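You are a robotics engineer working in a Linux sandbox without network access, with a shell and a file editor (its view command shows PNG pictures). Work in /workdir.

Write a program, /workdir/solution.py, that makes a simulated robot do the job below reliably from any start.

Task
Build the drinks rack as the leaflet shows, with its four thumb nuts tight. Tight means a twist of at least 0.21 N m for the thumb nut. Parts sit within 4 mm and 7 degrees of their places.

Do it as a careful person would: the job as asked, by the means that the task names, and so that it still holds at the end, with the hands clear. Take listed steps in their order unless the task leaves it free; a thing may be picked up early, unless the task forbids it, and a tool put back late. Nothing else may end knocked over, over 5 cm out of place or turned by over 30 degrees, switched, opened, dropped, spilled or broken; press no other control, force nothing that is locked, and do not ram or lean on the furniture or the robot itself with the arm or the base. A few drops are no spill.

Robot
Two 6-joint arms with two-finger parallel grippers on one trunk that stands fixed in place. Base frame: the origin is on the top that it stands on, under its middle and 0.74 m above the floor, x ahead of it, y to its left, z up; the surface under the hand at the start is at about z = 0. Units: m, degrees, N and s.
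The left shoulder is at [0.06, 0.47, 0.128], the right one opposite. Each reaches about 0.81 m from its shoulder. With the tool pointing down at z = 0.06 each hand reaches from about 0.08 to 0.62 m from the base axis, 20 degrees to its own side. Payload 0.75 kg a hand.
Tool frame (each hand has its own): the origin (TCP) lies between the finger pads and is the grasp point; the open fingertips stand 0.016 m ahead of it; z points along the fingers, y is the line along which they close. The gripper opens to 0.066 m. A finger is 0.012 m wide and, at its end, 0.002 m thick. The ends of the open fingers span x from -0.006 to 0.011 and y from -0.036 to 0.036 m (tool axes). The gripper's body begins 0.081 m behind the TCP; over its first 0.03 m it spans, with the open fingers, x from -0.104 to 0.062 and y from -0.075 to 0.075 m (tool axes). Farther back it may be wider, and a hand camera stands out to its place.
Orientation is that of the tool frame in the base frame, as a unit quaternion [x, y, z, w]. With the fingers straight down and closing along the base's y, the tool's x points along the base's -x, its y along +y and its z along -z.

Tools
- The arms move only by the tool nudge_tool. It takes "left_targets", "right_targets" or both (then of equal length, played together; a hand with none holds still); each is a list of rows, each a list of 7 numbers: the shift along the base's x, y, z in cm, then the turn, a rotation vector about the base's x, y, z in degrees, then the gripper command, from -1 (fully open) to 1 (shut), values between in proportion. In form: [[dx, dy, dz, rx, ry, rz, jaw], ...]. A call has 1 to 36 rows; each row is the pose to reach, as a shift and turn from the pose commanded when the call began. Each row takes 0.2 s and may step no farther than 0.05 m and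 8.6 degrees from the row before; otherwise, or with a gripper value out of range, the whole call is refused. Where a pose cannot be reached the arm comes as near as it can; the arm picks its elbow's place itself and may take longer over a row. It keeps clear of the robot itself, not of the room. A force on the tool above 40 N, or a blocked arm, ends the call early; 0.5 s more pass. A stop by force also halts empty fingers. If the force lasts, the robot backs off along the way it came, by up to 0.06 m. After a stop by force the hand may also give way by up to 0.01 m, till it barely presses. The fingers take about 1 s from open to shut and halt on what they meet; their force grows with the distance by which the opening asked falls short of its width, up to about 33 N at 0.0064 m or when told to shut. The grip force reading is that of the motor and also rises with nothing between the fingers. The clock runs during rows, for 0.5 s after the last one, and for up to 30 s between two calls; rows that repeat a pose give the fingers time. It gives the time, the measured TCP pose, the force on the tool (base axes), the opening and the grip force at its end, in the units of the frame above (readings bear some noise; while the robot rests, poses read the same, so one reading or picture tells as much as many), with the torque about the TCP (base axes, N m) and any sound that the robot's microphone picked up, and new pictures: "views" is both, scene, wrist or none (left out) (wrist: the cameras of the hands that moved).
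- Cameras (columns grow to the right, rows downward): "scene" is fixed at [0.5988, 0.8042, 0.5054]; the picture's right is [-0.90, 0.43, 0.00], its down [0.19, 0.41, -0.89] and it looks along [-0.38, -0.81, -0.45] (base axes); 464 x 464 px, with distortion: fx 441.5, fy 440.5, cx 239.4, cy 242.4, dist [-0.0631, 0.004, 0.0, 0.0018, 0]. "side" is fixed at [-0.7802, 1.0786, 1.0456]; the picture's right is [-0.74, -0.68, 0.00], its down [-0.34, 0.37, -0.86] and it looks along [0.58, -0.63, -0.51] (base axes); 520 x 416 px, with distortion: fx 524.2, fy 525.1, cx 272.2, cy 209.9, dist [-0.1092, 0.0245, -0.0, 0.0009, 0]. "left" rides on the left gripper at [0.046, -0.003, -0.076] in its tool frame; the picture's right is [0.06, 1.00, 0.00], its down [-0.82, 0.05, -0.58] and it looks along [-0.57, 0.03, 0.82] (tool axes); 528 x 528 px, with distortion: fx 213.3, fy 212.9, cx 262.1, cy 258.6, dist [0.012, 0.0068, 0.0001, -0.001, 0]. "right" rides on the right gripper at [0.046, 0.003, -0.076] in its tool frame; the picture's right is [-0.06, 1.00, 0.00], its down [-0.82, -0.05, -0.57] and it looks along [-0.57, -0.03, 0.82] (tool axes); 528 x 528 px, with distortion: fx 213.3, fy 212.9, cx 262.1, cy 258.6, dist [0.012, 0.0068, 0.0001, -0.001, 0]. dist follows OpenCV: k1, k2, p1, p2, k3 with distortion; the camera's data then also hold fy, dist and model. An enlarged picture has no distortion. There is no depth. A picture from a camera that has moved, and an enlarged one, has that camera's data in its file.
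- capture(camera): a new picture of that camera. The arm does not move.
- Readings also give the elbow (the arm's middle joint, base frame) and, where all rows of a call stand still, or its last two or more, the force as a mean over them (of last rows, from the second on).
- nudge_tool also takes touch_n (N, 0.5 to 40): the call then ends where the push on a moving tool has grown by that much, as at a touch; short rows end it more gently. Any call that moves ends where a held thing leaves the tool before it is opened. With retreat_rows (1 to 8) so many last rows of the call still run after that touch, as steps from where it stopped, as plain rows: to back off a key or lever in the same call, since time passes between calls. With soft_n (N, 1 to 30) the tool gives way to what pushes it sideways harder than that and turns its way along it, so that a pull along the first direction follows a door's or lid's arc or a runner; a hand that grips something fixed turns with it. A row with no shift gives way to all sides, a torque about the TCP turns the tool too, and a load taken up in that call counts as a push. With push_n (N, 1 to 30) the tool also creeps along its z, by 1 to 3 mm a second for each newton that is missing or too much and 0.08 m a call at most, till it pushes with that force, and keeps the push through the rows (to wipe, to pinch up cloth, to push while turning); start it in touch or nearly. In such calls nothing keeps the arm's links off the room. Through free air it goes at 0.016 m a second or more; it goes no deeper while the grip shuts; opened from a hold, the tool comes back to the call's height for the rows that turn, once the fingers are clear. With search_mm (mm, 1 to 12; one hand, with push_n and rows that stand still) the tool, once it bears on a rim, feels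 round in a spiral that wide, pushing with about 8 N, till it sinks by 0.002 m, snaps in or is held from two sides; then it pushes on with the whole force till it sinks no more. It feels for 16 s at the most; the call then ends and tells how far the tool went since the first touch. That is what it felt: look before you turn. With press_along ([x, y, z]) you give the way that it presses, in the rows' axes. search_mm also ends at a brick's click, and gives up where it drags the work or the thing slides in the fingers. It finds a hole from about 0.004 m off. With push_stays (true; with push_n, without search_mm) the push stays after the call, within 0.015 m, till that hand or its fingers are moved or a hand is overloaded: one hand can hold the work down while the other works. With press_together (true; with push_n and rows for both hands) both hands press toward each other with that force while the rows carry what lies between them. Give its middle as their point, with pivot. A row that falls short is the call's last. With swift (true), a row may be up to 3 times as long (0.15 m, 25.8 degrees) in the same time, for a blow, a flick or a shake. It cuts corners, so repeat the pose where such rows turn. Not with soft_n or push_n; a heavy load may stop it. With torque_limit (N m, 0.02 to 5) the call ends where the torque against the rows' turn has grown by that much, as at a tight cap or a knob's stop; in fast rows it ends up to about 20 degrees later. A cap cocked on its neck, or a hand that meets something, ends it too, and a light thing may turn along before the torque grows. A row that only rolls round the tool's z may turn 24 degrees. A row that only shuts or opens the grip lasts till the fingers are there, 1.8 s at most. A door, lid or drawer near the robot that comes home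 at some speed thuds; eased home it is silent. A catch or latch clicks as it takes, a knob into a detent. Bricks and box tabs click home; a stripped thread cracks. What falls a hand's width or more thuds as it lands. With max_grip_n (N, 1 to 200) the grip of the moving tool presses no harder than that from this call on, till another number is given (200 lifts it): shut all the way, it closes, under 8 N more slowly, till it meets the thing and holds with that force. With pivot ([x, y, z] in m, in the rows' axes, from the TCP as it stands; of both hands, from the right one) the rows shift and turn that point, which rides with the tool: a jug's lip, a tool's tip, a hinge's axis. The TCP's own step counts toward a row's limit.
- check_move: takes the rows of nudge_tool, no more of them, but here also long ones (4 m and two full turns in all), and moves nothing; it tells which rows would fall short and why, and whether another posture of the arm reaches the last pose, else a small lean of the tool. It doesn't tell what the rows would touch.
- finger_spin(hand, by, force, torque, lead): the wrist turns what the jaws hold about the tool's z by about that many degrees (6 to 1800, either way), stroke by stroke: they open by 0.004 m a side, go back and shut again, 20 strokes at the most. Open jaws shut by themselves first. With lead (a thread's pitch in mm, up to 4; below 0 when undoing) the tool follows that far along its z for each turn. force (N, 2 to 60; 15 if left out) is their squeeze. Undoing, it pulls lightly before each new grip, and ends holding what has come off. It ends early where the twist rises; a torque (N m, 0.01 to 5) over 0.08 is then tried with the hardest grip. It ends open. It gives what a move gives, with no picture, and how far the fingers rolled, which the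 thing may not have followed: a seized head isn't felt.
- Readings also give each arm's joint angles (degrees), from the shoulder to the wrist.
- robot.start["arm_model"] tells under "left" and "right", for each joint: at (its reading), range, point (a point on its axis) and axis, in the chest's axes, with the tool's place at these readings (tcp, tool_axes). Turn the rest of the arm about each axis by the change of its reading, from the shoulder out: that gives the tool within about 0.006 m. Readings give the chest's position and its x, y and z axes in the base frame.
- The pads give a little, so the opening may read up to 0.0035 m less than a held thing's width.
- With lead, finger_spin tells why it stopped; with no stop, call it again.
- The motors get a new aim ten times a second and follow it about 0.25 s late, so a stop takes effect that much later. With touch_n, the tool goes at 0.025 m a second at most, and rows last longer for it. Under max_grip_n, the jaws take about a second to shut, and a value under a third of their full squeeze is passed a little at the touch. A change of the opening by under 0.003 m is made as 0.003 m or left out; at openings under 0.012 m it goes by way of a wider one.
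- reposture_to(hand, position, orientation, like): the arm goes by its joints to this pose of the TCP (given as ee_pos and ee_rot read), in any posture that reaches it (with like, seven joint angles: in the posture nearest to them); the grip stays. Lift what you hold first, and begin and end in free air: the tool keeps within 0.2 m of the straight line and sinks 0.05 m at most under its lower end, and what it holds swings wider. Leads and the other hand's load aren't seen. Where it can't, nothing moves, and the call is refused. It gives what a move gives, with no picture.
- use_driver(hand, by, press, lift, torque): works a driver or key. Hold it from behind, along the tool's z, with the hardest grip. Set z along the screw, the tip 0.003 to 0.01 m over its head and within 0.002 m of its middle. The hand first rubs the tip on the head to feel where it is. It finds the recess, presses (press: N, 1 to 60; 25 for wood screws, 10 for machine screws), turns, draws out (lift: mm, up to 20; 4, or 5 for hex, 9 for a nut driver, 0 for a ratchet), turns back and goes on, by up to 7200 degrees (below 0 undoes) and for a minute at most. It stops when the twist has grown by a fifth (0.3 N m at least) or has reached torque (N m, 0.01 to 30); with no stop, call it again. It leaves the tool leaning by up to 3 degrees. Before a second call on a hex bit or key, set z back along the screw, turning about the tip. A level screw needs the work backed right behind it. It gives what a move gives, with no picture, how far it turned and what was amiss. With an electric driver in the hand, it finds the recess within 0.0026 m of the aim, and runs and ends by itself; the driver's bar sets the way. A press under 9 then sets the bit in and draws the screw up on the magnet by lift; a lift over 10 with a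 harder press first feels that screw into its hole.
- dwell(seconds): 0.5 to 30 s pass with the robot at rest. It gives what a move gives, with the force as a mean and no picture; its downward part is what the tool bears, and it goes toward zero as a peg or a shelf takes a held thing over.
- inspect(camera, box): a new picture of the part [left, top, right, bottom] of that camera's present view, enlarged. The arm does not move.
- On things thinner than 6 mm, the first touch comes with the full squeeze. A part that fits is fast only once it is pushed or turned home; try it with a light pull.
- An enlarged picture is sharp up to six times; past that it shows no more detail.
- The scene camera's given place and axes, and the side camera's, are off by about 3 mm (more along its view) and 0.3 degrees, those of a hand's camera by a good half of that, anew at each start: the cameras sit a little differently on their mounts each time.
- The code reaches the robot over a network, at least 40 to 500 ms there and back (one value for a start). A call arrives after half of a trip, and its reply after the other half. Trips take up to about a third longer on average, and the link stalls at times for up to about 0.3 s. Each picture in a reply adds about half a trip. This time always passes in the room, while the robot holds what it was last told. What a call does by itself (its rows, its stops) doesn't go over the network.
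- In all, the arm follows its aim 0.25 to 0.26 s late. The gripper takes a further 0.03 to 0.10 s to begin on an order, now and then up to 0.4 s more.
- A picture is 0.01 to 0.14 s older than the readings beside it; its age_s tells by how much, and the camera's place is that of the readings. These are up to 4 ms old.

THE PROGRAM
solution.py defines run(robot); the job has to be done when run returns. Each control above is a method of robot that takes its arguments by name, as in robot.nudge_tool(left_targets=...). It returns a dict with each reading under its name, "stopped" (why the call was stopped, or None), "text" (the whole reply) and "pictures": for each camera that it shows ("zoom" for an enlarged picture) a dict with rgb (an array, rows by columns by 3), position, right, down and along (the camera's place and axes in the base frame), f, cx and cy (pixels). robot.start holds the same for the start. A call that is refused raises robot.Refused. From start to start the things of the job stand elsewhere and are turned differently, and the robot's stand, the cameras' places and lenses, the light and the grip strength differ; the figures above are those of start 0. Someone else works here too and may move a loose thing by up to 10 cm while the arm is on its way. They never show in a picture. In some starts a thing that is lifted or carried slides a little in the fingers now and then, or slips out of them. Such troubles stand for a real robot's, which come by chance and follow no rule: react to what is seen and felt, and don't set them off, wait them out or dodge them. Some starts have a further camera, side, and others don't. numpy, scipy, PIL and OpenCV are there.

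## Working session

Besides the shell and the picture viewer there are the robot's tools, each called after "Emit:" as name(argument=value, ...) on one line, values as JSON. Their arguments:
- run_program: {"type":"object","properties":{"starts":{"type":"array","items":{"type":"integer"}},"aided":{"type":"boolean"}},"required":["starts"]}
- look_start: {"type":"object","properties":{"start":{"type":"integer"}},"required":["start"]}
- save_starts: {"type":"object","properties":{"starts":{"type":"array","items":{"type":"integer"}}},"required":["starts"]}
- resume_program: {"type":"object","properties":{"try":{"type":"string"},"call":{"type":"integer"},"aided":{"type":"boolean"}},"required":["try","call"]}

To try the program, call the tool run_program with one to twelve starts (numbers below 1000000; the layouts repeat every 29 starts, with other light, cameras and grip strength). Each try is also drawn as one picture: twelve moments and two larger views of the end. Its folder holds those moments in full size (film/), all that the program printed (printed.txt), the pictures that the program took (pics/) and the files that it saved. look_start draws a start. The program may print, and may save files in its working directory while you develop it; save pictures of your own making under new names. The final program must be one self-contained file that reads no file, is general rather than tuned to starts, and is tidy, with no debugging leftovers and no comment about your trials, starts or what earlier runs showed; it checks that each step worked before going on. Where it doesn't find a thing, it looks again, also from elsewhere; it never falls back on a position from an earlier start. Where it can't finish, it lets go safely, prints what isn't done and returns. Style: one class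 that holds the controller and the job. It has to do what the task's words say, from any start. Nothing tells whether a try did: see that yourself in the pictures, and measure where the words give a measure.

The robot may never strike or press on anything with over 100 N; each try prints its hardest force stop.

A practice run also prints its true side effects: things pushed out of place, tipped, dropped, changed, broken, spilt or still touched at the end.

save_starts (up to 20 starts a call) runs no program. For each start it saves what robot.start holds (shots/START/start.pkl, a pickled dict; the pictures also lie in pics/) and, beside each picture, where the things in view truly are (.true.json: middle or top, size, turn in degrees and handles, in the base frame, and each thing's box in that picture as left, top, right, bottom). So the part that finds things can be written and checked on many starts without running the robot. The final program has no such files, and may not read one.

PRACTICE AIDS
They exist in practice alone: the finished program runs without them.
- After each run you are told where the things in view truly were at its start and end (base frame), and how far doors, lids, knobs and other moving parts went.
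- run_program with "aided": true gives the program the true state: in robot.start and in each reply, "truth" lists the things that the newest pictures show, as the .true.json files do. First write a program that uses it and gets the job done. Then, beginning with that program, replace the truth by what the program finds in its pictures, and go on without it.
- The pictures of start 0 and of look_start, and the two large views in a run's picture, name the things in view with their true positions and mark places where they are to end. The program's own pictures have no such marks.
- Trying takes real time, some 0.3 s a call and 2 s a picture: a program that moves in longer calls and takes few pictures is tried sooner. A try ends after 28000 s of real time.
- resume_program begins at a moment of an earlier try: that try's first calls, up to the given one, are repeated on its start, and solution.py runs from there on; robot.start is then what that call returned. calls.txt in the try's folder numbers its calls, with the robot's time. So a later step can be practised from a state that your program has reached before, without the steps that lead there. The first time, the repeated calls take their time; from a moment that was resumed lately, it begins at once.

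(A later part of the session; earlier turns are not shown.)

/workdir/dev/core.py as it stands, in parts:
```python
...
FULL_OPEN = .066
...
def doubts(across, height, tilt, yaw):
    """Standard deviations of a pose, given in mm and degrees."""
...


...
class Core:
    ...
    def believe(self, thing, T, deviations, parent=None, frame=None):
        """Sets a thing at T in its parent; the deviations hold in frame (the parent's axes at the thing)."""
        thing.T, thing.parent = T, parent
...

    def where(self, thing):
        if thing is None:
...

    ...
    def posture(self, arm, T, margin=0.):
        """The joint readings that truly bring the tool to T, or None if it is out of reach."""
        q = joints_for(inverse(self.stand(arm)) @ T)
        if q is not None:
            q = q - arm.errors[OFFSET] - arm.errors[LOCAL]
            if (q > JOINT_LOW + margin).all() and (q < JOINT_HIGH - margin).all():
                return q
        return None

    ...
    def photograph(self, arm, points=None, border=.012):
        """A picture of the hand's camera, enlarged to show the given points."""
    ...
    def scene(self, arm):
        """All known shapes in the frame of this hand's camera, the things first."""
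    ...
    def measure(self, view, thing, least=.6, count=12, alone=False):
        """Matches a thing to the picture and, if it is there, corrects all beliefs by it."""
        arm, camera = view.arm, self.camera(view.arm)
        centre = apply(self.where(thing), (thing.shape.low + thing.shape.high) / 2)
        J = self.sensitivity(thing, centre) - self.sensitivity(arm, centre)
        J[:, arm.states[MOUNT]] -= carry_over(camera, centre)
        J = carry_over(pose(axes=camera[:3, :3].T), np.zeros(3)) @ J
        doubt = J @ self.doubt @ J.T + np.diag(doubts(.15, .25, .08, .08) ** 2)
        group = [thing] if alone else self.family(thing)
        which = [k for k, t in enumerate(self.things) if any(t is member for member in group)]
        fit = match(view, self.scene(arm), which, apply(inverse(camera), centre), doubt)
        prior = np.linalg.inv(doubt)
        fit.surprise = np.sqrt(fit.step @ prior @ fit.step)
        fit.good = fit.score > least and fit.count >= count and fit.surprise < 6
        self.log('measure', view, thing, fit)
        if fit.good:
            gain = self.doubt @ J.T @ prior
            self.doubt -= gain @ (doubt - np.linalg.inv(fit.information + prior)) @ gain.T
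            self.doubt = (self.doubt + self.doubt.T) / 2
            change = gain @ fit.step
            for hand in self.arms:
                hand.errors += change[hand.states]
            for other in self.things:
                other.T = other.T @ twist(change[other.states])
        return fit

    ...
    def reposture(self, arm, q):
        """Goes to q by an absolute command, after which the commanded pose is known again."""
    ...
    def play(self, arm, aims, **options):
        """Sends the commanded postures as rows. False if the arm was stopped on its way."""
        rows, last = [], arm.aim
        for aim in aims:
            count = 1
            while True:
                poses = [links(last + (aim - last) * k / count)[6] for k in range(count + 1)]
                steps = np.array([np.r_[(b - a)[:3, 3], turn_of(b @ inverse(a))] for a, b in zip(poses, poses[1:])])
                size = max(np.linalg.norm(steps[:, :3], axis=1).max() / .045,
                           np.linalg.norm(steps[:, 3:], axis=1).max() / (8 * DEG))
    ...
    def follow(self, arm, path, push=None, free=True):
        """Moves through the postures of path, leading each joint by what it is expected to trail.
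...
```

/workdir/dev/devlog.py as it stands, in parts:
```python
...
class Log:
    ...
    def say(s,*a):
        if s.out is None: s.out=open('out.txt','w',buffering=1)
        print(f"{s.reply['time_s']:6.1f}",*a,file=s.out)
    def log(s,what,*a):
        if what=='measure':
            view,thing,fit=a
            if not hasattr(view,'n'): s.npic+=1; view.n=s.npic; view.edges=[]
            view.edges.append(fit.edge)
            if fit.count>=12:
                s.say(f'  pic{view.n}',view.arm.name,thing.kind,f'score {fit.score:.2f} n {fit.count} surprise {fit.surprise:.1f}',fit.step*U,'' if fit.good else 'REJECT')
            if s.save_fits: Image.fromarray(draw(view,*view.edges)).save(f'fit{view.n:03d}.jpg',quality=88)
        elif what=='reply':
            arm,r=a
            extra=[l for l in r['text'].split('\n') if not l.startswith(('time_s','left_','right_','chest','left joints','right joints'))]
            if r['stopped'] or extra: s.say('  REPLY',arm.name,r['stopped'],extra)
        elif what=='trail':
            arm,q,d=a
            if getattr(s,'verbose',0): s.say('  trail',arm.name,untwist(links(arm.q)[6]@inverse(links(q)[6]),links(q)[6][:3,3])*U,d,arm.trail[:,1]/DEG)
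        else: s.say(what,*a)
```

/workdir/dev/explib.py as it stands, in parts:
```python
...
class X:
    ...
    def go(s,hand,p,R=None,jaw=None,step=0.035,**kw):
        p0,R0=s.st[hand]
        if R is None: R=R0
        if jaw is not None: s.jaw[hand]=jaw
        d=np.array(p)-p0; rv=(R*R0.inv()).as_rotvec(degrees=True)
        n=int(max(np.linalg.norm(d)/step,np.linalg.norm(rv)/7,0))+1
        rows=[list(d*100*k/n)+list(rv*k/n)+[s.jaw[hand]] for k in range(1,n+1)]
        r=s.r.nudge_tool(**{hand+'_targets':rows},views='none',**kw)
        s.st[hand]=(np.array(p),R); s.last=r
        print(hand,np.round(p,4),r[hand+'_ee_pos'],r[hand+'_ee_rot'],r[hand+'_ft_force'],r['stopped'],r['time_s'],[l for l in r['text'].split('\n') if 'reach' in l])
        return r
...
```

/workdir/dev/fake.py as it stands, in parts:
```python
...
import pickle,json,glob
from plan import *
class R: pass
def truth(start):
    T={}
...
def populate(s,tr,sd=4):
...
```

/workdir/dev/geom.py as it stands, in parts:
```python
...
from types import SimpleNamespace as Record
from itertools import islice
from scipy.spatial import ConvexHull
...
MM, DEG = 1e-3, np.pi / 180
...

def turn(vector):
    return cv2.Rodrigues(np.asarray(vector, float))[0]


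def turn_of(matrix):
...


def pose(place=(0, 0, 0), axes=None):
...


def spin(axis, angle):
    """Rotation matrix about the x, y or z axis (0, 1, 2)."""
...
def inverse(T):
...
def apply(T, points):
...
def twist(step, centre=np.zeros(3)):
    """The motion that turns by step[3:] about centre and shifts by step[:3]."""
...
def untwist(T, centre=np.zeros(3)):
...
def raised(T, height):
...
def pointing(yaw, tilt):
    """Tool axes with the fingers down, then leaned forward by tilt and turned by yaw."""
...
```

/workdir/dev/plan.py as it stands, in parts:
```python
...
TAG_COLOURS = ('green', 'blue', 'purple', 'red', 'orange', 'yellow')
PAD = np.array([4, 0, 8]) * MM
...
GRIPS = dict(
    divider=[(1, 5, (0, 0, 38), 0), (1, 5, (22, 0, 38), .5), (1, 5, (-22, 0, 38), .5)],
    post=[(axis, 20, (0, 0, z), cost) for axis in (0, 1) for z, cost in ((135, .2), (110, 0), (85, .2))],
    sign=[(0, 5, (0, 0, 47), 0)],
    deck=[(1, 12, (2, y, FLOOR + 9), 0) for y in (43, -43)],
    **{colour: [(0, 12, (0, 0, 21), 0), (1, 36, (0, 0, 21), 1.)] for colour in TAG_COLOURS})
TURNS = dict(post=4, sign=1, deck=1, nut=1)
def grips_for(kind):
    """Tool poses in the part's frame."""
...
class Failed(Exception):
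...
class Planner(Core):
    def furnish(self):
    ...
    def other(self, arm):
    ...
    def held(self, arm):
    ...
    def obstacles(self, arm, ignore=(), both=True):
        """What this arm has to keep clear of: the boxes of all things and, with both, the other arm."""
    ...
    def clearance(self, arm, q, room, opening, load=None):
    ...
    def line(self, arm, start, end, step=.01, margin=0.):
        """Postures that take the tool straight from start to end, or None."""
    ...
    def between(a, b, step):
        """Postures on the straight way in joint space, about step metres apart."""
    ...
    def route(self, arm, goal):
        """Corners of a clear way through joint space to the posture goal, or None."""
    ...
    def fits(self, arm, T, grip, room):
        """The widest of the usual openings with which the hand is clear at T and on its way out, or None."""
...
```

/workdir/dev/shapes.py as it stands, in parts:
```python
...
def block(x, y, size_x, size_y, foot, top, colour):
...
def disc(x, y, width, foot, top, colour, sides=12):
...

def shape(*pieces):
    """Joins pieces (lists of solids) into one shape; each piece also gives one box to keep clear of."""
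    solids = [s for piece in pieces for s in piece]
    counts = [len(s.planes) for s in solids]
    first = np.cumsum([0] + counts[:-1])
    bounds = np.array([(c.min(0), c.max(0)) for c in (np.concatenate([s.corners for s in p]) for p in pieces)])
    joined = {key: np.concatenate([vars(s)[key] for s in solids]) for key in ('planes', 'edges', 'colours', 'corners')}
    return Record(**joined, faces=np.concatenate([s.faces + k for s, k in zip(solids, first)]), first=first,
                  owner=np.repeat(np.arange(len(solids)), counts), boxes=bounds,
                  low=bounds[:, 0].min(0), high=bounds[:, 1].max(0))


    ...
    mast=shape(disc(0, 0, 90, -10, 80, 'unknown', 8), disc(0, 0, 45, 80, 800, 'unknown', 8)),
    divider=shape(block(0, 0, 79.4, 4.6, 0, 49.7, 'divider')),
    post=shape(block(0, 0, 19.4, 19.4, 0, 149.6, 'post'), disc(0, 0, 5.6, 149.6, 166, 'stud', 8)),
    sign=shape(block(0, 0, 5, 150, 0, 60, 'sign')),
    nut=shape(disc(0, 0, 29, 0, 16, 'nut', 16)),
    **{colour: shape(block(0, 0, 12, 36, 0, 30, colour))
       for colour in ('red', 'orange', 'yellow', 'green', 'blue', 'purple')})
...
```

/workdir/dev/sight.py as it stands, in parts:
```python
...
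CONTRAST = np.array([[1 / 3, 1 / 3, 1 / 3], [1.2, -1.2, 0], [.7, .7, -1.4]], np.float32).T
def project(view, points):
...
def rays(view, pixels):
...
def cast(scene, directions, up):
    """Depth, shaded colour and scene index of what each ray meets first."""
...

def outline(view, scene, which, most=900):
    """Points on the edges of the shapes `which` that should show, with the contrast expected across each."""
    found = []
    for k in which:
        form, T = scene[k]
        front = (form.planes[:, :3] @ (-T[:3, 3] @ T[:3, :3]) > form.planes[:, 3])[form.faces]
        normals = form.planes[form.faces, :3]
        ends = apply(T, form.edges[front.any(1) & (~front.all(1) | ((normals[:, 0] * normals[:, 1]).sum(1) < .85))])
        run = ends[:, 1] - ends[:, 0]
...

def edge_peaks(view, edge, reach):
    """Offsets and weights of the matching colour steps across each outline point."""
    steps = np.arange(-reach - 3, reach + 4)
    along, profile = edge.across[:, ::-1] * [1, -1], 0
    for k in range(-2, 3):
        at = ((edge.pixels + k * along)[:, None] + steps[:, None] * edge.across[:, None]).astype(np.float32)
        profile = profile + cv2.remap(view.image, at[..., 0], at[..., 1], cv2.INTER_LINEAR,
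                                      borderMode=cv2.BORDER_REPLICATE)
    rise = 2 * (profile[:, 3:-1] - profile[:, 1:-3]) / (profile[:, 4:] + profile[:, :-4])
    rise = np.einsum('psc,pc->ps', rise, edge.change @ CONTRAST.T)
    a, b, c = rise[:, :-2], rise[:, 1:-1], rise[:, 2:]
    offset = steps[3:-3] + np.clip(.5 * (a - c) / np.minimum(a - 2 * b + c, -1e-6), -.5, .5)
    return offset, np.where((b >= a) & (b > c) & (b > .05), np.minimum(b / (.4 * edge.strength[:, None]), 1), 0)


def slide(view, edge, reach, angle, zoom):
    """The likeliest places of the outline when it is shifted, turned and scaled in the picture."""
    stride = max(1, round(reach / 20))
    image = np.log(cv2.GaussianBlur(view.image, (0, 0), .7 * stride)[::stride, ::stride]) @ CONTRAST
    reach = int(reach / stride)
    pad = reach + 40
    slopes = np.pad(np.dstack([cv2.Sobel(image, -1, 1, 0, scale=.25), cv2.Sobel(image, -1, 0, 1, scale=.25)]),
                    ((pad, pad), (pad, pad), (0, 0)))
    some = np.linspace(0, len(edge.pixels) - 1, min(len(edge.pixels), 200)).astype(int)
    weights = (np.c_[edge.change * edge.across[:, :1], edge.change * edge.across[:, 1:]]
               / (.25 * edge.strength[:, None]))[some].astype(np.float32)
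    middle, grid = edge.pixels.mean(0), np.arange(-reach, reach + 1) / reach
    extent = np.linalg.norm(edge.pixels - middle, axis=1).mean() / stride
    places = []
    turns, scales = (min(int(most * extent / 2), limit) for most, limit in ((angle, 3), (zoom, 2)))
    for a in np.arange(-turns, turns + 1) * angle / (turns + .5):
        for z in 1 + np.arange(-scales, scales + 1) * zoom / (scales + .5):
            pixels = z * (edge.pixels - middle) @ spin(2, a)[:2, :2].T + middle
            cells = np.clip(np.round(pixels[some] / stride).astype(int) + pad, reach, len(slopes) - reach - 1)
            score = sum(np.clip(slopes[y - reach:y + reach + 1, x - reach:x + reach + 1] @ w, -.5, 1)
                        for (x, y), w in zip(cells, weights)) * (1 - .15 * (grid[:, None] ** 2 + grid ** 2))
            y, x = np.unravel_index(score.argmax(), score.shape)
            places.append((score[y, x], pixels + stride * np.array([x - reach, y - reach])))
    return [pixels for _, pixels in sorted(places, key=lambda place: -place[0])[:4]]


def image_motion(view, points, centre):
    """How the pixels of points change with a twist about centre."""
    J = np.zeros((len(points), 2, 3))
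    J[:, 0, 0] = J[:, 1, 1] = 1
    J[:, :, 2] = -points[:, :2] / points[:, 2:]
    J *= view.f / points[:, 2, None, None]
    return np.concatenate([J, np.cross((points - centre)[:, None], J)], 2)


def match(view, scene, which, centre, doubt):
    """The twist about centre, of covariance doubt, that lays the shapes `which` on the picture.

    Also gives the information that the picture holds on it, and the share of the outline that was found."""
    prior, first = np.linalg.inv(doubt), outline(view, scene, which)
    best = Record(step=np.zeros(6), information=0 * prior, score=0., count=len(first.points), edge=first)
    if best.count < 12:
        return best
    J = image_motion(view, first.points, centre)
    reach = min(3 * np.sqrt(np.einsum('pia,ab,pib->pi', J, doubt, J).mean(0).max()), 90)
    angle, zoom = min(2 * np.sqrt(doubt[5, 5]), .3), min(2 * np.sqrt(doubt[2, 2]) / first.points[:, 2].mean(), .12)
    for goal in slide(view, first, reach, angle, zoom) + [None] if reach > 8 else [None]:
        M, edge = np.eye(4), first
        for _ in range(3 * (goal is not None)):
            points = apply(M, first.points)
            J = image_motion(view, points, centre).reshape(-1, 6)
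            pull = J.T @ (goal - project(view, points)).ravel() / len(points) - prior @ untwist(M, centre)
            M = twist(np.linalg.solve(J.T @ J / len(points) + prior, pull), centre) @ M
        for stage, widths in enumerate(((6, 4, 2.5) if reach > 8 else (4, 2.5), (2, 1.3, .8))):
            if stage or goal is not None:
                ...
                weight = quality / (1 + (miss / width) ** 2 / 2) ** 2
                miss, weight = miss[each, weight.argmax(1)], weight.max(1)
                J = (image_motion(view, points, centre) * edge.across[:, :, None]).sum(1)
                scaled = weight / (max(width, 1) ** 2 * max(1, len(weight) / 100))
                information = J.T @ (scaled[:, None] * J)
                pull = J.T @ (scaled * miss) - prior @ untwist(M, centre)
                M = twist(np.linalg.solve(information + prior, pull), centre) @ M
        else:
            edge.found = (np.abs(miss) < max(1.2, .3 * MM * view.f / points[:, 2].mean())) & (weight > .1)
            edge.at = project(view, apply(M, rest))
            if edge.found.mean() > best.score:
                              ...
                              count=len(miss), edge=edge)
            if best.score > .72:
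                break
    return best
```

```bash
cd /workdir/dev; cat > skills.py <<'EOF'
from plan import *

DEPTH = dict(divider=.012, sign=.012, post=.028, deck=.016, nut=.013, **{colour: .008 for colour in TAG_COLOURS})
IN_HAND = np.array([2 * MM, .5 * MM, 2 * MM, 1 * DEG, 4 * DEG, 1.5 * DEG])


class Skills(Planner):
    def corners(self, thing):
        return apply(self.where(thing), thing.shape.corners)

    def travel(self, arm, q):
        """Takes the arm to the posture q through free air."""
        if getattr(arm, 'lost', False):
            self.reposture(arm, arm.q)
            arm.lost = False
        corners = self.route(arm, q)
        if corners is None:
            raise Failed('no clear way')
        path, step = [arm.q], .04 if self.held(arm) is None else .028
        for corner in corners:
            path += self.between(path[-1], corner, step)
        if not self.follow(arm, path[1:-1] + [q + share * (path[-2] - q) for share in (.4, .12, 0)]):
            raise Failed('the arm was stopped')

    def park(self, arm):
        side = np.sign(arm.shoulder[1])
        q = self.posture(arm, pose(arm.shoulder + (.24, -side * .03, .19), pointing(0, 0)))
        if np.abs(q - arm.q).max() > .1:
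            self.travel(arm, q)

    def glide(self, arm, T, step=.008, **options):
        """Takes the tool straight to T."""
        path = self.line(arm, self.where(arm), T, step)
        if path is None:
            raise Failed('out of reach')
        return self.follow(arm, path, **options)

    def miss(self, arm, T, point):
        """How far a point (in the tool's frame) and the tool's axes are from where they are with the tool at T."""
        now = self.where(arm)
        return np.r_[apply(now, point) - apply(T, point), turn_of(now @ inverse(T))]

    def settle(self, arm, T, point=np.zeros(3), within=.7 * MM, turned=.8 * DEG, tries=4):
        for _ in range(tries):
            self.glide(arm, T)
            miss = self.miss(arm, T, point)
            self.log('  settle', miss * U)
            if np.linalg.norm(miss[:3] * [1, 1, .5]) < within and np.linalg.norm(miss[3:]) < turned:
                break

    def set_fingers(self, arm, opening):
        arm.opening = float(np.clip(opening, 0, FULL_OPEN))
        if arm.aim is None:
            arm.aim, arm.lost = arm.q, True
        self.play(arm, [arm.aim] * 2)

    def holds(self, arm, grip):
        return -4 * MM < arm.width - grip.width < 2.5 * MM

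    def pick(self, arm, thing, grip):
        T = self.where(thing) @ grip.T
        room = self.obstacles(arm, both=False)
        arm.opening = FULL_OPEN
        for back in ((-15, 0, -70), (0, 0, -70), (15, 0, -60), (0, 0, -45), (0, 0, -30)):
            q = self.posture(arm, T @ pose(np.array(back) * MM))
            if q is not None and self.clearance(arm, q, room, FULL_OPEN) > 4 * MM:
                break
        self.travel(arm, q)
        self.believe(thing, thing.T, doubts(2.5, .2, .3, 4) if thing.parent is None else doubts(.6, .2, .5, .5), thing.parent)
        view = self.photograph(arm, self.corners(thing), .03)
        if thing.parent is not None:
            self.measure(view, thing.parent, count=40)
        if not self.measure(view, thing).good:
            raise Failed('not there')
        self.log('check', thing)
        T = self.where(thing) @ grip.T
        arm.opening = self.fits(arm, T, grip, self.obstacles(arm, [thing], both=False)) or grip.width + .01
        self.settle(arm, T @ pose((0, 0, -.025)), within=2 * MM, turned=2 * DEG, tries=2)
        self.settle(arm, T, PAD, within=1 * MM, tries=3)
        self.set_fingers(arm, 0)
        self.log('  gripped', arm.width, arm.squeeze, self.miss(arm, T, PAD) * U)
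        if not self.holds(arm, grip):
            raise Failed('missed')
        tool = self.where(arm)
        off = untwist(inverse(tool) @ self.where(thing) @ grip.T, PAD) * [1, 0, 1, 0, 1, 0]
        self.believe(thing, twist(off, PAD) @ inverse(grip.T), IN_HAND / 3, arm, pose(PAD))
        self.glide(arm, raised(T, DEPTH[thing.kind]), .006, free=False)
        self.glide(arm, raised(T, DEPTH[thing.kind] + .02), .012)
        self.log('  lifted', arm.width, arm.squeeze)

    def put(self, arm, thing, grip, parent, slot):
        depth = DEPTH[thing.kind]

        def tool(height):
            return raised(self.where(parent) @ slot, height) @ inverse(thing.T)

        self.travel(arm, self.posture(arm, tool(depth + .018)))
        for attempt in range(3):
            self.believe(thing, thing.T, IN_HAND, arm, pose(PAD))
            if parent is not None:
                self.measure(self.photograph(arm, self.corners(parent)), parent, count=40)
            self.measure(self.photograph(arm, self.corners(thing)), thing)
            self.log('check', thing)
            self.log('  in hand', untwist(thing.T @ grip.T, PAD) * U, np.sqrt(np.diag(self.doubt))[thing.states] * U)
            foot = thing.T[:3, 3]
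            self.settle(arm, tool(depth + .004), foot, turned=(.3 if thing.kind == 'deck' else 1) * DEG)
            self.glide(arm, tool(max(depth - .007, 0)), .004, free=False)
            miss = self.miss(arm, tool(0), foot)
            self.log('  entered', miss * U, self.reply[arm.name + '_ft_force'])
            if miss[2] < depth - .003:
                self.glide(arm, tool(0), .005, push=-4 * UP)
                miss = self.miss(arm, tool(0), foot)
                self.log('  seated', miss * U, self.reply[arm.name + '_ft_force'])
                if miss[2] < .002:
                    break
            self.glide(arm, tool(depth + .018), free=False)
        else:
            raise Failed('does not go in')
        if thing.kind == 'nut':
            return
        self.glide(arm, self.where(arm), free=False)
        self.set_fingers(arm, grip.width + .012)
        self.believe(thing, slot, doubts(1, 1, 1.5, 1.5), parent)
        T = self.where(arm)
        self.glide(arm, T @ pose((0, 0, -.03)), free=False)
        arm.opening = FULL_OPEN
        self.glide(arm, T @ pose((0, 0, -.06)), .015)
        fit = self.measure(self.photograph(arm, self.corners(thing), .02), thing)
        self.log('check', thing)
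        self.log('  placed', fit.good, untwist(inverse(slot) @ thing.T) * U)

    def install(self, thing, parent, slot):
        turns = TURNS.get(thing.kind, 2)
        for _ in range(3):
            slots = [slot @ pose(axes=spin(2, 2 * np.pi * k / turns)) for k in range(turns)]
            plan = self.plan(thing, [self.where(parent) @ T for T in slots])
            if plan is None:
                raise Failed('no grip')
            self.log('PLAN', thing.kind, plan.arm.name, 'tilt', np.degrees(np.arcsin(-plan.grip.T[2, 0])).round(), plan.grip.width, round(plan.cost, 1), plan.halt)
            self.park(self.other(plan.arm))
            self.pick(plan.arm, thing, plan.grip)
            if plan.halt:
                self.put(plan.arm, thing, plan.grip, None, plan.place)
            else:
                return self.put(plan.arm, thing, plan.grip, parent, inverse(self.where(parent)) @ plan.place)
EOF
sed -i 's/^from plan import \*/from plan import *\nU = np.array([1000] * 3 + [1 \/ DEG] * 3)/' skills.py
python3 - <<'EOF'
s=open('/workdir/dev/devlog.py').read()
s=s.replace("        elif what=='trail':","""        elif what=='check':
            th=a[0]; T=s.where(th); c=apply(T,(th.shape.low+th.shape.high)/2)
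            tr=[t for t in getattr(s.robot,'truth',[]) if th.kind in t['name']]
            if tr:
                t=min(tr,key=lambda t:np.linalg.norm(np.array(t['centre'])-c))
                s.say('  TRUTH',th.kind,'est-true',(c-t['centre'])*1000,'yaw',round((np.degrees(np.arctan2(T[1,0],T[0,0]))-t['yaw']+45)%90-45,1),'tilt',round(np.degrees(np.arccos(min(1,T[2,2]))),1),t.get('tilt'))
        elif what=='trail':""")
s+='''
class Spy:
    """Passes calls on to the robot and keeps the newest truth."""
    def __init__(s,robot): s.r=robot; s.start=robot.start; s.Refused=robot.Refused; s.truth=robot.start.get('truth',[]); s.calls=0
    def __getattr__(s,name):
        f=getattr(s.r,name)
        def call(**k):
            r=f(**k); s.calls+=1
            if name=='inspect' and 'truth' in r: s.truth=r['truth']
            return r
        return call
'''
s=s.replace("""print(f"{s.reply['time_s']:6.1f}",*a,file=s.out)""","""print(f"{s.reply['time_s']:6.1f} #{getattr(s.robot,'calls',0)}",*a,file=s.out)""")
open('/workdir/dev/devlog.py','w').write(s)
EOF
cat > /workdir/solution.py <<'EOF'
import sys,os; os.environ['OMP_NUM_THREADS']='1'; sys.path.insert(0,'/workdir/dev')
from devlog import *
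from skills import *
import fake, traceback
class X(Log,Skills):
    def go(s,arm,p,yaw,tilt):
        q=s.posture(arm,pose(p,pointing(yaw*DEG,tilt*DEG)))
        if q is None: s.say('unreachable',p); return False
        s.travel(arm,q); return True
def run(robot):
    s=X(Spy(robot)); L,R=s.arms; s.furnish(); s.grips={k:grips_for(k) for k in list(GRIPS)+['nut']}
    fake.populate(s,fake.truth(0))
    for p in((.147,.15),): pass
    for arm in s.arms: arm.lost=True
    s.park(L); s.park(R)
    for arm,m in((R,-1),(L,1)):
        for k,(p,yaw,tilt) in enumerate((([.33,m*.12,.27],-m*60,20),([.25,m*.02,.25],0,20),([.36,0,.2],-m*90,10),([.36,m*.25,.28],0,10),([.3,m*.1,.26],-m*140,20))):
            if s.go(arm,p,yaw,tilt):
                v=s.photograph(arm)
                for t in (s.base,s.tray,s.deck): s.measure(v,t,count=100)
        s.park(arm)
    def do(kind,parent,at,z=FLOOR):
        th=next(t for t in s.things if t.kind==kind and not getattr(t,'done',0)); th.done=1
        s.install(th,parent,pose(np.r_[at,z]*MM))
    try:
        for c,at in zip(TAG_COLOURS[:3],TAG_SLOTS): do(c,s.base,at)
        for at in DIVIDER_SLOTS: do('divider',s.base,at)
        for at in CORNERS: do('post',s.base,at)
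    except Exception: s.say(traceback.format_exc())
    pickle.dump({k:v for k,v in vars(s).items() if k not in('robot','out','reply')},open('state.pkl','wb'))
EOF
```

```text
(no output)
```

Emit:
run_program(starts=[0], aided=true)

```text
start 0: the program ran to its end; ended at 112 s after 57 calls; force stops 0; side effects: rack tag3 is still touched; picture: runs/014_start0/film.png
truly, at the start (base frame, m): upper deck middle [0.365, 0.23, 0.015], turned 0.0 degrees; rack post middle [0.495, -0.303, 0.091], turned -90.0 degrees; bay divider middle [0.295, -0.312, 0.033], turned -90.0 degrees; rack post middle [0.495, -0.361, 0.091], turned -90.0 degrees; bay divider middle [0.295, -0.364, 0.033], turned -90.0 degrees; rack post middle [0.495, -0.419, 0.091], turned -90.0 degrees; bay divider middle [0.295, -0.416, 0.033], turned -90.0 degrees; rack post middle [0.495, -0.477, 0.091], turned -90.0 degrees; bay divider middle [0.295, -0.468, 0.033], turned -90.0 degrees; red bay tag middle [0.126, -0.125, 0.015], turned 159.0 degrees; orange bay tag middle [0.482, -0.112, 0.015], turned -145.0 degrees; yellow bay tag middle [0.227, -0.018, 0.015], turned 105.0 degrees; green bay tag middle [0.064, 0.087, 0.015], turned 23.0 degrees; blue bay tag middle [0.51, -0.172, 0.015], turned -69.0 degrees; purple bay tag middle [0.119, -0.259, 0.015], turned 146.0 degrees; drinks sign middle [0.405, -0.39, 0.038], turned -90.0 degrees
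truly, at the end (base frame, m): upper deck middle [0.365, 0.23, 0.015], turned 0.0 degrees; rack post middle [0.495, -0.303, 0.091], turned -90.0 degrees; bay divider middle [0.295, -0.312, 0.033], turned -90.0 degrees; rack post middle [0.495, -0.361, 0.091], turned -90.0 degrees; bay divider middle [0.295, -0.364, 0.033], turned -90.0 degrees; rack post middle [0.495, -0.419, 0.091], turned -90.0 degrees; bay divider middle [0.295, -0.416, 0.033], turned -90.0 degrees; rack post middle [0.495, -0.477, 0.091], turned -90.0 degrees; bay divider middle [0.295, -0.468, 0.033], turned -90.0 degrees; red bay tag middle [0.126, -0.125, 0.015], turned 159.0 degrees; orange bay tag middle [0.482, -0.112, 0.015], turned -145.0 degrees; yellow bay tag middle [0.227, -0.018, 0.015], turned 105.0 degrees; green bay tag middle [0.297, 0.021, 0.048], turned 90.0 degrees; blue bay tag middle [0.51, -0.172, 0.015], turned -69.0 degrees; drinks sign middle [0.405, -0.39, 0.038], turned -90.0 degrees; thumb nut middle [0.147, 0.15, 0.008], turned -65.0 degrees
```

```bash
cd /workdir; sed -n '/PLAN/,$p' runs/014_start0/out.txt | cut -c1-160 | head -120
```

```text
  72.6 #26 PLAN green right tilt 0.0 0.012 0.1 False
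  79.2 #28   pic11 right green score 0.83 n 129 surprise 3.6 [-0.78 -1.61  4.15 -0.12 -0.07 -0.73] 
  79.2 #28   TRUTH green est-true [ 0.24  0.39 -0.11] yaw 0.6 tilt 0.1 0
  81.6 #29   settle [ 0.5  -0.7   1.22  0.05  0.12  0.07]
  83.1 #30   settle [-0.05 -0.4   0.85 -0.15 -0.01  0.17]
  84.4 #31   gripped 0.0108 33.1 [-0.3  -1.   -2.95 -0.15  0.    0.21]
  86.6 #33   lifted 0.0108 33.0
  91.5 #35   pic12 right base score 0.90 n 598 surprise 2.1 [-0.12  1.17 -0.34 -0.09  0.18  0.02] 
  91.5 #36   pic13 right green score 0.72 n 176 surprise 0.7 [ 0.31  0.57 -0.4   0.06  0.5  -0.13] 
  91.5 #36   TRUTH green est-true [-0.77  1.71 -3.07] yaw 0.3 tilt 0.6 1
  91.5 #36   in hand [-0.87  0.14 -3.37 -0.33 -0.01 -0.38] [0.34 0.59 1.12 0.73 0.21 0.24]
  93.5 #37   settle [-2.05  1.25  0.43  0.07 -0.07  0.17]
  94.4 #38   settle [-0.58 -0.19 -1.59 -0.18  0.18  0.09]
  95.3 #39   settle [-0.49 -0.09 -1.49 -0.18  0.18 -0.16]
  96.2 #40   settle [-0.46  0.49 -0.44  0.22  0.1   0.18]
  97.5 #41   entered [-0.02  0.58 10.16  0.39 -0.06  0.05] [-0.4, -1.7, 14.8]
  98.5 #43   pic14 right base score 0.87 n 629 surprise 1.8 [ 0.35  0.15 -0.3  -0.01  0.17  0.07] 
  98.5 #44   pic15 right green score 0.43 n 156 surprise 4.0 [0.19 7.06 0.95 1.23 1.31 1.56] REJECT
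  98.5 #44   TRUTH green est-true [-1.46  0.11 10.17] yaw 0.1 tilt 0.2 1
  98.5 #44   in hand [-0.87  0.14 -3.37 -0.33 -0.01 -0.38] [0.59 2.35 2.   4.   1.   1.5 ]
 100.5 #45   settle [ 0.59  0.38  0.17 -0.17  0.07  0.05]
 101.4 #46   settle [ 0.05 -0.05 -1.85  0.    0.07  0.01]
 102.2 #47   settle [-0.08  0.09  0.75  0.08 -0.01  0.07]
 103.5 #48   entered [ 0.26  0.34  9.96  0.34 -0.25 -0.29] [0.0, -0.1, 14.4]
 104.8 #50   pic16 right base score 0.89 n 626 surprise 1.4 [-0.02  0.24 -0.18 -0.05  0.08  0.03] 
 104.8 #51   pic17 right green score 0.43 n 173 surprise 1.8 [-0.16  1.97  1.    2.85  0.22  1.08] REJECT
 104.8 #51   TRUTH green est-true [-1.5  -0.23  9.9 ] yaw 0.9 tilt 0.1 1
 104.8 #51   in hand [-0.87  0.14 -3.37 -0.33 -0.01 -0.38] [0.59 2.35 2.   4.   1.   1.5 ]
 106.7 #52   settle [-0.1   0.1   1.54  0.07 -0.05 -0.19]
 107.6 #53   settle [-0.14 -0.32 -1.23 -0.17  0.04 -0.02]
 108.5 #54   settle [-0.34 -0.52 -1.63 -0.18  0.04  0.15]
 109.4 #55   settle [-0.32 -0.21  0.87 -0.17  0.03 -0.2 ]
 110.7 #56   entered [ 0.29  0.51  9.72  0.31 -0.12  0.34] [-1.1, -2.1, 13.0]
 112.0 #57 Traceback (most recent call last):
  File "solution.py", line 26, in run
    for c,at in zip(TAG_COLOURS[:3],TAG_SLOTS): do(c,s.base,at)
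                                                ~~^^^^^^^^^^^^^
  File "solution.py", line 24, in do
    s.install(th,parent,pose(np.r_[at,z]*MM))
    ~~~~~~~~~^^^^^^^^^^^^^^^^^^^^^^^^^^^^^^^^
  File "/workdir/dev/skills.py", line 146, in install
    return self.put(plan.arm, thing, plan.grip, parent, inverse(self.where(parent)) @ plan.place)
           ~~~~~~~~^^^^^^^^^^^^^^^^^^^^^^^^^^^^^^^^^^^^^^^^^^^^^^^^^^^^^^^^^^^^^^^^^^^^^^^^^^^^^^
  File "/workdir/dev/skills.py", line 119, in put
    raise Failed('does not go in')
plan.Failed: does not go in
```

```bash
cd /workdir/runs/014_start0; python3 ../../dev/tile.py 3 528 fit011.jpg fit012.jpg fit013.jpg fit014.jpg fit015.jpg fit017.jpg; sed -n 26,45p calls.txt | tr '\n' ';'
```

```text
26 72.6 s nudge_tool;27 79.2 s nudge_tool;28 79.4 s inspect;29 81.6 s nudge_tool;30 83.1 s nudge_tool;31 84.4 s nudge_tool;32 85.5 s nudge_tool;33 86.6 s nudge_tool;34 91.5 s nudge_tool;35 91.7 s inspect;36 92.2 s inspect;37 93.5 s nudge_tool;38 94.4 s nudge_tool;39 95.3 s nudge_tool;40 96.2 s nudge_tool;41 97.5 s nudge_tool;42 98.5 s nudge_tool;43 98.7 s inspect;44 99.1 s inspect;45 100.5 s nudge_tool;
```

View /workdir/tmp/t.png

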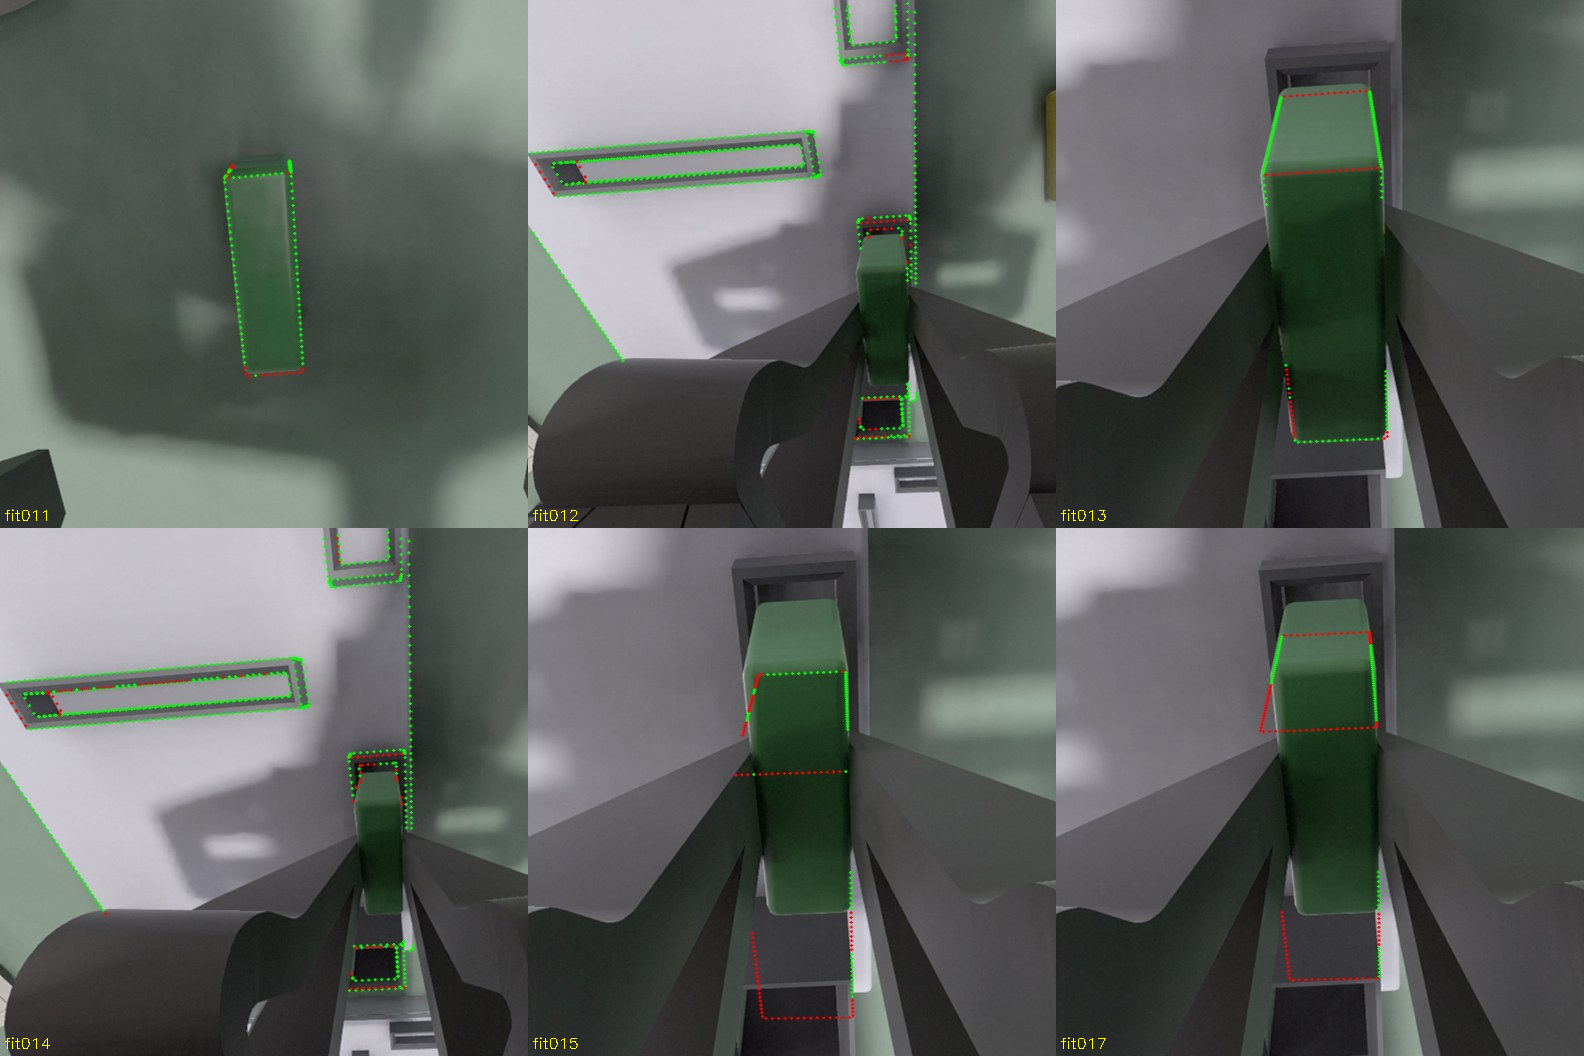

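```bash
cd /workdir/dev; python3 - <<'EOF'
s=open('shapes.py').read()
s=s.replace("def shape(*pieces):","def shape(*pieces, rounding=0.):").replace("low=bounds[:, 0].min(0), high=bounds[:, 1].max(0))","low=bounds[:, 0].min(0), high=bounds[:, 1].max(0), rounding=rounding * MM)")
s=s.replace("shape(block(0, 0, 79.4, 4.6, 0, 49.7, 'divider'))","shape(block(0, 0, 80, 5, 0, 50, 'divider'), rounding=1.)")
s=s.replace("shape(block(0, 0, 19.4, 19.4, 0, 149.6, 'post'), disc(0, 0, 5.6, 149.6, 166, 'stud', 8))","shape(block(0, 0, 20, 20, 0, 150, 'post'), disc(0, 0, 5.8, 150, 166, 'stud', 8), rounding=1.)")
s=s.replace("shape(block(0, 0, 12, 36, 0, 30, colour))","shape(block(0, 0, 12, 36, 0, 30, colour), rounding=1.)")
s=s.replace("shape(block(0, 0, 5, 150, 0, 60, 'sign'))","shape(block(0, 0, 5, 150, 0, 60, 'sign'), rounding=.5)")
open('shapes.py','w').write(s)
s=open('sight.py').read()
a=s.index("def outline("); b=s.index("def edge_peaks(")
s=s[:a]+'''def outline(view, scene, which, most=1600):
    """Points on the edges of the shapes `which` that should show, with the contrast expected across each."""
    found = []
    for k in which:
        form, T = scene[k]
        front = (form.planes[:, :3] @ (-T[:3, 3] @ T[:3, :3]) > form.planes[:, 3])[form.faces]
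        normals = form.planes[form.faces, :3] @ T[:3, :3].T
        bend = (normals[:, 0] * normals[:, 1]).sum(1)
        shown = front.any(1) & (~front.all(1) | (bend < .85))
        ends, crease, corner = apply(T, form.edges[shown]), front.all(1)[shown], normals[shown].sum(1)
        run = ends[:, 1] - ends[:, 0]
        outward = unit(np.where(crease[:, None], corner, np.cross(ends[:, 0], run)))
        outward *= np.sign((outward * corner).sum(1))[:, None]
        inset = form.rounding * (outward - corner / (1 + bend[shown, None]))
        count = np.linalg.norm(run, axis=1) * view.f / np.maximum(ends[:, :, 2].mean(1), .05) / view.gap
        count = np.clip(count, 1, 150).astype(int)
        j = np.repeat(np.arange(len(ends)), count)
        share = (np.arange(count.sum()) - np.repeat(np.cumsum(count) - count, count) + .5) / count[j]
        found.append(np.c_[ends[j, 0] + share[:, None] * run[j], run[j], inset[j], crease[j], np.full(len(j), k)])
    found = np.concatenate(found)
    found = found[found[:, 2] > .02]
    pixels = project(view, found[:, :3])
    inside = np.flatnonzero(((pixels > 3) & (pixels < view.size - 4)).all(1))
    inside = inside[np.linspace(0, len(inside) - 1, min(len(inside), most)).astype(int)]
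    points, run, inset, crease, owner = np.split(found[inside], [3, 6, 9, 10], 1)
    pixels = pixels[inside]
    across = unit((project(view, points + 1e-3 * run) - pixels)[:, ::-1] * [-1, 1])
    depth, colour, who = cast(scene, rays(view, np.r_[pixels - 1.5 * across, pixels + 1.5 * across, pixels]), view.up)
    before, after, _ = np.log(colour.reshape(3, -1, 3) + 8)
    change = (after - before) @ CONTRAST
    strength = np.linalg.norm(change, axis=1)
    keep = ((depth.reshape(3, -1)[2] > points[:, 2] - 5e-4) & (strength > .15)
            & (who.reshape(3, -1)[:2] == owner[:, 0]).any(0))
    points = (points + inset)[keep]
    return Record(points=points, pixels=project(view, points), across=across[keep], change=unit(change[keep]),
                  strength=np.maximum(strength[keep], .25), crease=crease[keep, 0] > 0)


'''+s[b:]
s=s.replace("""    rise = np.einsum('psc,pc->ps', rise, edge.change @ CONTRAST.T)
""","""    rise = np.einsum('psc,pc->ps', rise, edge.change @ CONTRAST.T)
    rise = np.maximum(rise, -rise * np.where(edge.crease, .7, .25)[:, None])
""")
a=s.index("def slide("); b=s.index("def image_motion(")
s=s[:a]+'''def slide(view, edge, centre, doubt):
    """The likeliest pixels of the outline: each of a few bendings that doubt allows is slid over the picture."""
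    root = np.linalg.cholesky(doubt)
    motion = image_motion(view, edge.points, centre) @ root
    shift = motion.mean(0)
    reach = float(np.clip(3 * np.linalg.norm(shift, axis=1).max(), 6, 110))
    stride = max(1, round(reach / 18))
    _, sizes, modes = np.linalg.svd((motion - shift).reshape(-1, 6) / np.sqrt(len(motion)), full_matrices=False)
    counts = np.minimum((sizes[:2] / max(stride, 1.5)).astype(int), (3, 2))
    image = np.log(cv2.GaussianBlur(view.image, (0, 0), .7 * stride + .3)[::stride, ::stride]) @ CONTRAST
    reach = int(reach / stride)
    pad = reach + 40
    slopes = np.pad(np.dstack([cv2.Sobel(image, -1, 1, 0, scale=.25), cv2.Sobel(image, -1, 0, 1, scale=.25)]),
                    ((pad, pad), (pad, pad), (0, 0)))
    some = np.linspace(0, len(edge.pixels) - 1, min(len(edge.pixels), 150)).astype(int)
    weights = (np.c_[edge.change * edge.across[:, :1], edge.change * edge.across[:, 1:]]
               / (.25 * edge.strength[:, None]))[some].astype(np.float32)
    against = np.where(edge.crease[some], .6, -.3).astype(np.float32)
    moves = stride * np.dstack(np.meshgrid(*[np.arange(-reach, reach + 1)] * 2))
    spread = np.linalg.inv(shift @ shift.T + 9 * np.eye(2))
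    places = []
    for amounts in product(*[np.arange(-n, n + 1) * 2.6 / (n + .5) for n in counts]):
        pixels = project(view, apply(twist(root @ (amounts @ modes[:2]), centre), edge.points))
        cells = np.clip(np.round(pixels[some] / stride).astype(int) + pad, reach, len(slopes) - reach - 1)
        score = np.array([slopes[y - reach:y + reach + 1, x - reach:x + reach + 1] @ w
                          for (x, y), w in zip(cells, weights)]).clip(-1, 1)
        score = np.where(score > 0, score, -score * against[:, None, None]).mean(0)
        score -= .012 * (((moves @ spread) * moves).sum(2) + np.dot(amounts, amounts))
        best = np.unravel_index(score.argmax(), score.shape)
        places.append((score[best], pixels + moves[best]))
    return [pixels for _, pixels in sorted(places, key=lambda place: -place[0])[:4]]


'''+s[b:]
s=s.replace("""    reach = min(3 * np.sqrt(np.einsum('pia,ab,pib->pi', J, doubt, J).mean(0).max()), 90)
    angle, zoom = min(2 * np.sqrt(doubt[5, 5]), .3), min(2 * np.sqrt(doubt[2, 2]) / first.points[:, 2].mean(), .12)
    for goal in slide(view, first, reach, angle, zoom) + [None] if reach > 8 else [None]:""","""    reach = 3 * np.sqrt(np.einsum('pia,ab,pib->pi', J, doubt, J).mean(0).max())
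    for goal in slide(view, first, centre, doubt) + [None] if reach > 8 else [None]:""")
s=s.replace("if best.score > .72:","if best.score > .8:")
s=s.replace("max(1.2, .3 * MM","max(1.2, .35 * MM")
open('sight.py','w').write(s)
s=open('geom.py').read()
s=s.replace("import islice","import islice, product").replace("def turn(vector):","""def unit(vectors):
    return vectors / (np.linalg.norm(vectors, axis=-1, keepdims=True) + 1e-12)


def turn(vector):""")
open('geom.py','w').write(s)
s=open('skills.py').read()
s=s.replace("IN_HAND = np.array([2 * MM, .5 * MM, 2 * MM, 1 * DEG, 4 * DEG, 1.5 * DEG])","IN_HAND = np.array([3 * MM, .5 * MM, 6 * MM, 1 * DEG, 5 * DEG, 1.5 * DEG])")
s=s.replace("""            self.glide(arm, tool(depth + .018), free=False)
""","""            self.believe(thing, thing.T, IN_HAND, arm, pose(PAD))
            self.measure(self.photograph(arm, self.corners(thing)), thing)
            self.log('check', thing)
            if self.miss(arm, tool(0), thing.T[:3, 3])[2] < .003:
                break
            self.glide(arm, tool(depth + .018), free=False)
""")
open('skills.py','w').write(s)
s=open('devlog.py').read()
s=s.replace("""        elif what=='check':""","""            th=s.held(arm) if hasattr(s,'held') else None
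            if th is not None and getattr(s,'watch',0):
                tr=[t for t in s.robot.r.inspect(camera=arm.name,box=[100,20,428,348]).get('truth',[]) if th.kind in t['name']]; s.robot.calls+=1
                T=s.where(arm); c=apply(s.where(th),(th.shape.low+th.shape.high)/2)
                if tr:
                    t=min(tr,key=lambda t:np.linalg.norm(np.array(t['centre'])-c)); s.say('     true in hand',apply(inverse(T),t['centre'])*1000,'tilt',t['tilt'],'w',arm.width,'z',round(t['centre'][2]*1000))
        elif what=='check':""")
s=s.replace("""            if s.save_fits:""","""            if getattr(s,'keep_fits',0): pickle.dump(fit.args,open(f'fit{view.n:03d}_{thing.kind}.pkl','wb'))
            if s.save_fits:""")
open('devlog.py','w').write(s)
s=open('core.py').read()
s=s.replace("""        fit = match(view, self.scene(arm), which, apply(inverse(camera), centre), doubt)
""","""        args = (view, self.scene(arm), which, apply(inverse(camera), centre), doubt)
        fit = match(*args)
        fit.args = (Record(**{k: v for k, v in vars(view).items() if k not in ('arm', 'image', 'edges')}), *args[1:])
""")
open('core.py','w').write(s)
EOF
sed -i 's/^class X(Log,Skills):/class X(Log,Skills):\n    watch=1; keep_fits=1/' ../solution.py
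```

```text
(no output)
```

Emit:
run_program(starts=[0], aided=true)

```text
start 0: the program ran to its end; ended at 289 s after 231 calls; force stops 0; side effects: rack post0 is still touched; picture: runs/015_start0/film.png
truly, at the start (base frame, m): upper deck middle [0.365, 0.23, 0.015], turned 0.0 degrees; rack post middle [0.495, -0.303, 0.091], turned -90.0 degrees; bay divider middle [0.295, -0.312, 0.033], turned -90.0 degrees; rack post middle [0.495, -0.361, 0.091], turned -90.0 degrees; bay divider middle [0.295, -0.364, 0.033], turned -90.0 degrees; rack post middle [0.495, -0.419, 0.091], turned -90.0 degrees; bay divider middle [0.295, -0.416, 0.033], turned -90.0 degrees; rack post middle [0.495, -0.477, 0.091], turned -90.0 degrees; bay divider middle [0.295, -0.468, 0.033], turned -90.0 degrees; red bay tag middle [0.126, -0.125, 0.015], turned 159.0 degrees; orange bay tag middle [0.482, -0.112, 0.015], turned -145.0 degrees; yellow bay tag middle [0.227, -0.018, 0.015], turned 105.0 degrees; green bay tag middle [0.064, 0.087, 0.015], turned 23.0 degrees; blue bay tag middle [0.51, -0.172, 0.015], turned -69.0 degrees; purple bay tag middle [0.119, -0.259, 0.015], turned 146.0 degrees; drinks sign middle [0.405, -0.39, 0.038], turned -90.0 degrees
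truly, at the end (base frame, m): upper deck middle [0.365, 0.23, 0.015], turned 0.0 degrees; rack post middle [0.414, 0.08, 0.136], turned 0.0 degrees; bay divider middle [0.362, -0.022, 0.043], turned -90.0 degrees; rack post middle [0.495, -0.361, 0.091], turned -90.0 degrees; bay divider middle [0.362, -0.108, 0.043], turned -90.0 degrees; rack post middle [0.495, -0.419, 0.091], turned -90.0 degrees; bay divider middle [0.295, -0.416, 0.033], turned -90.0 degrees; rack post middle [0.495, -0.477, 0.091], turned -90.0 degrees; bay divider middle [0.295, -0.468, 0.033], turned -90.0 degrees; red bay tag middle [0.126, -0.125, 0.015], turned 159.0 degrees; orange bay tag middle [0.482, -0.112, 0.015], turned -145.0 degrees; yellow bay tag middle [0.227, -0.018, 0.015], turned 105.0 degrees; green bay tag middle [0.297, 0.021, 0.033], turned 90.0 degrees; blue bay tag middle [0.297, -0.065, 0.033], turned -90.0 degrees; purple bay tag middle [0.297, -0.151, 0.033], turned 90.0 degrees; drinks sign middle [0.405, -0.39, 0.038], turned -90.0 degrees
```

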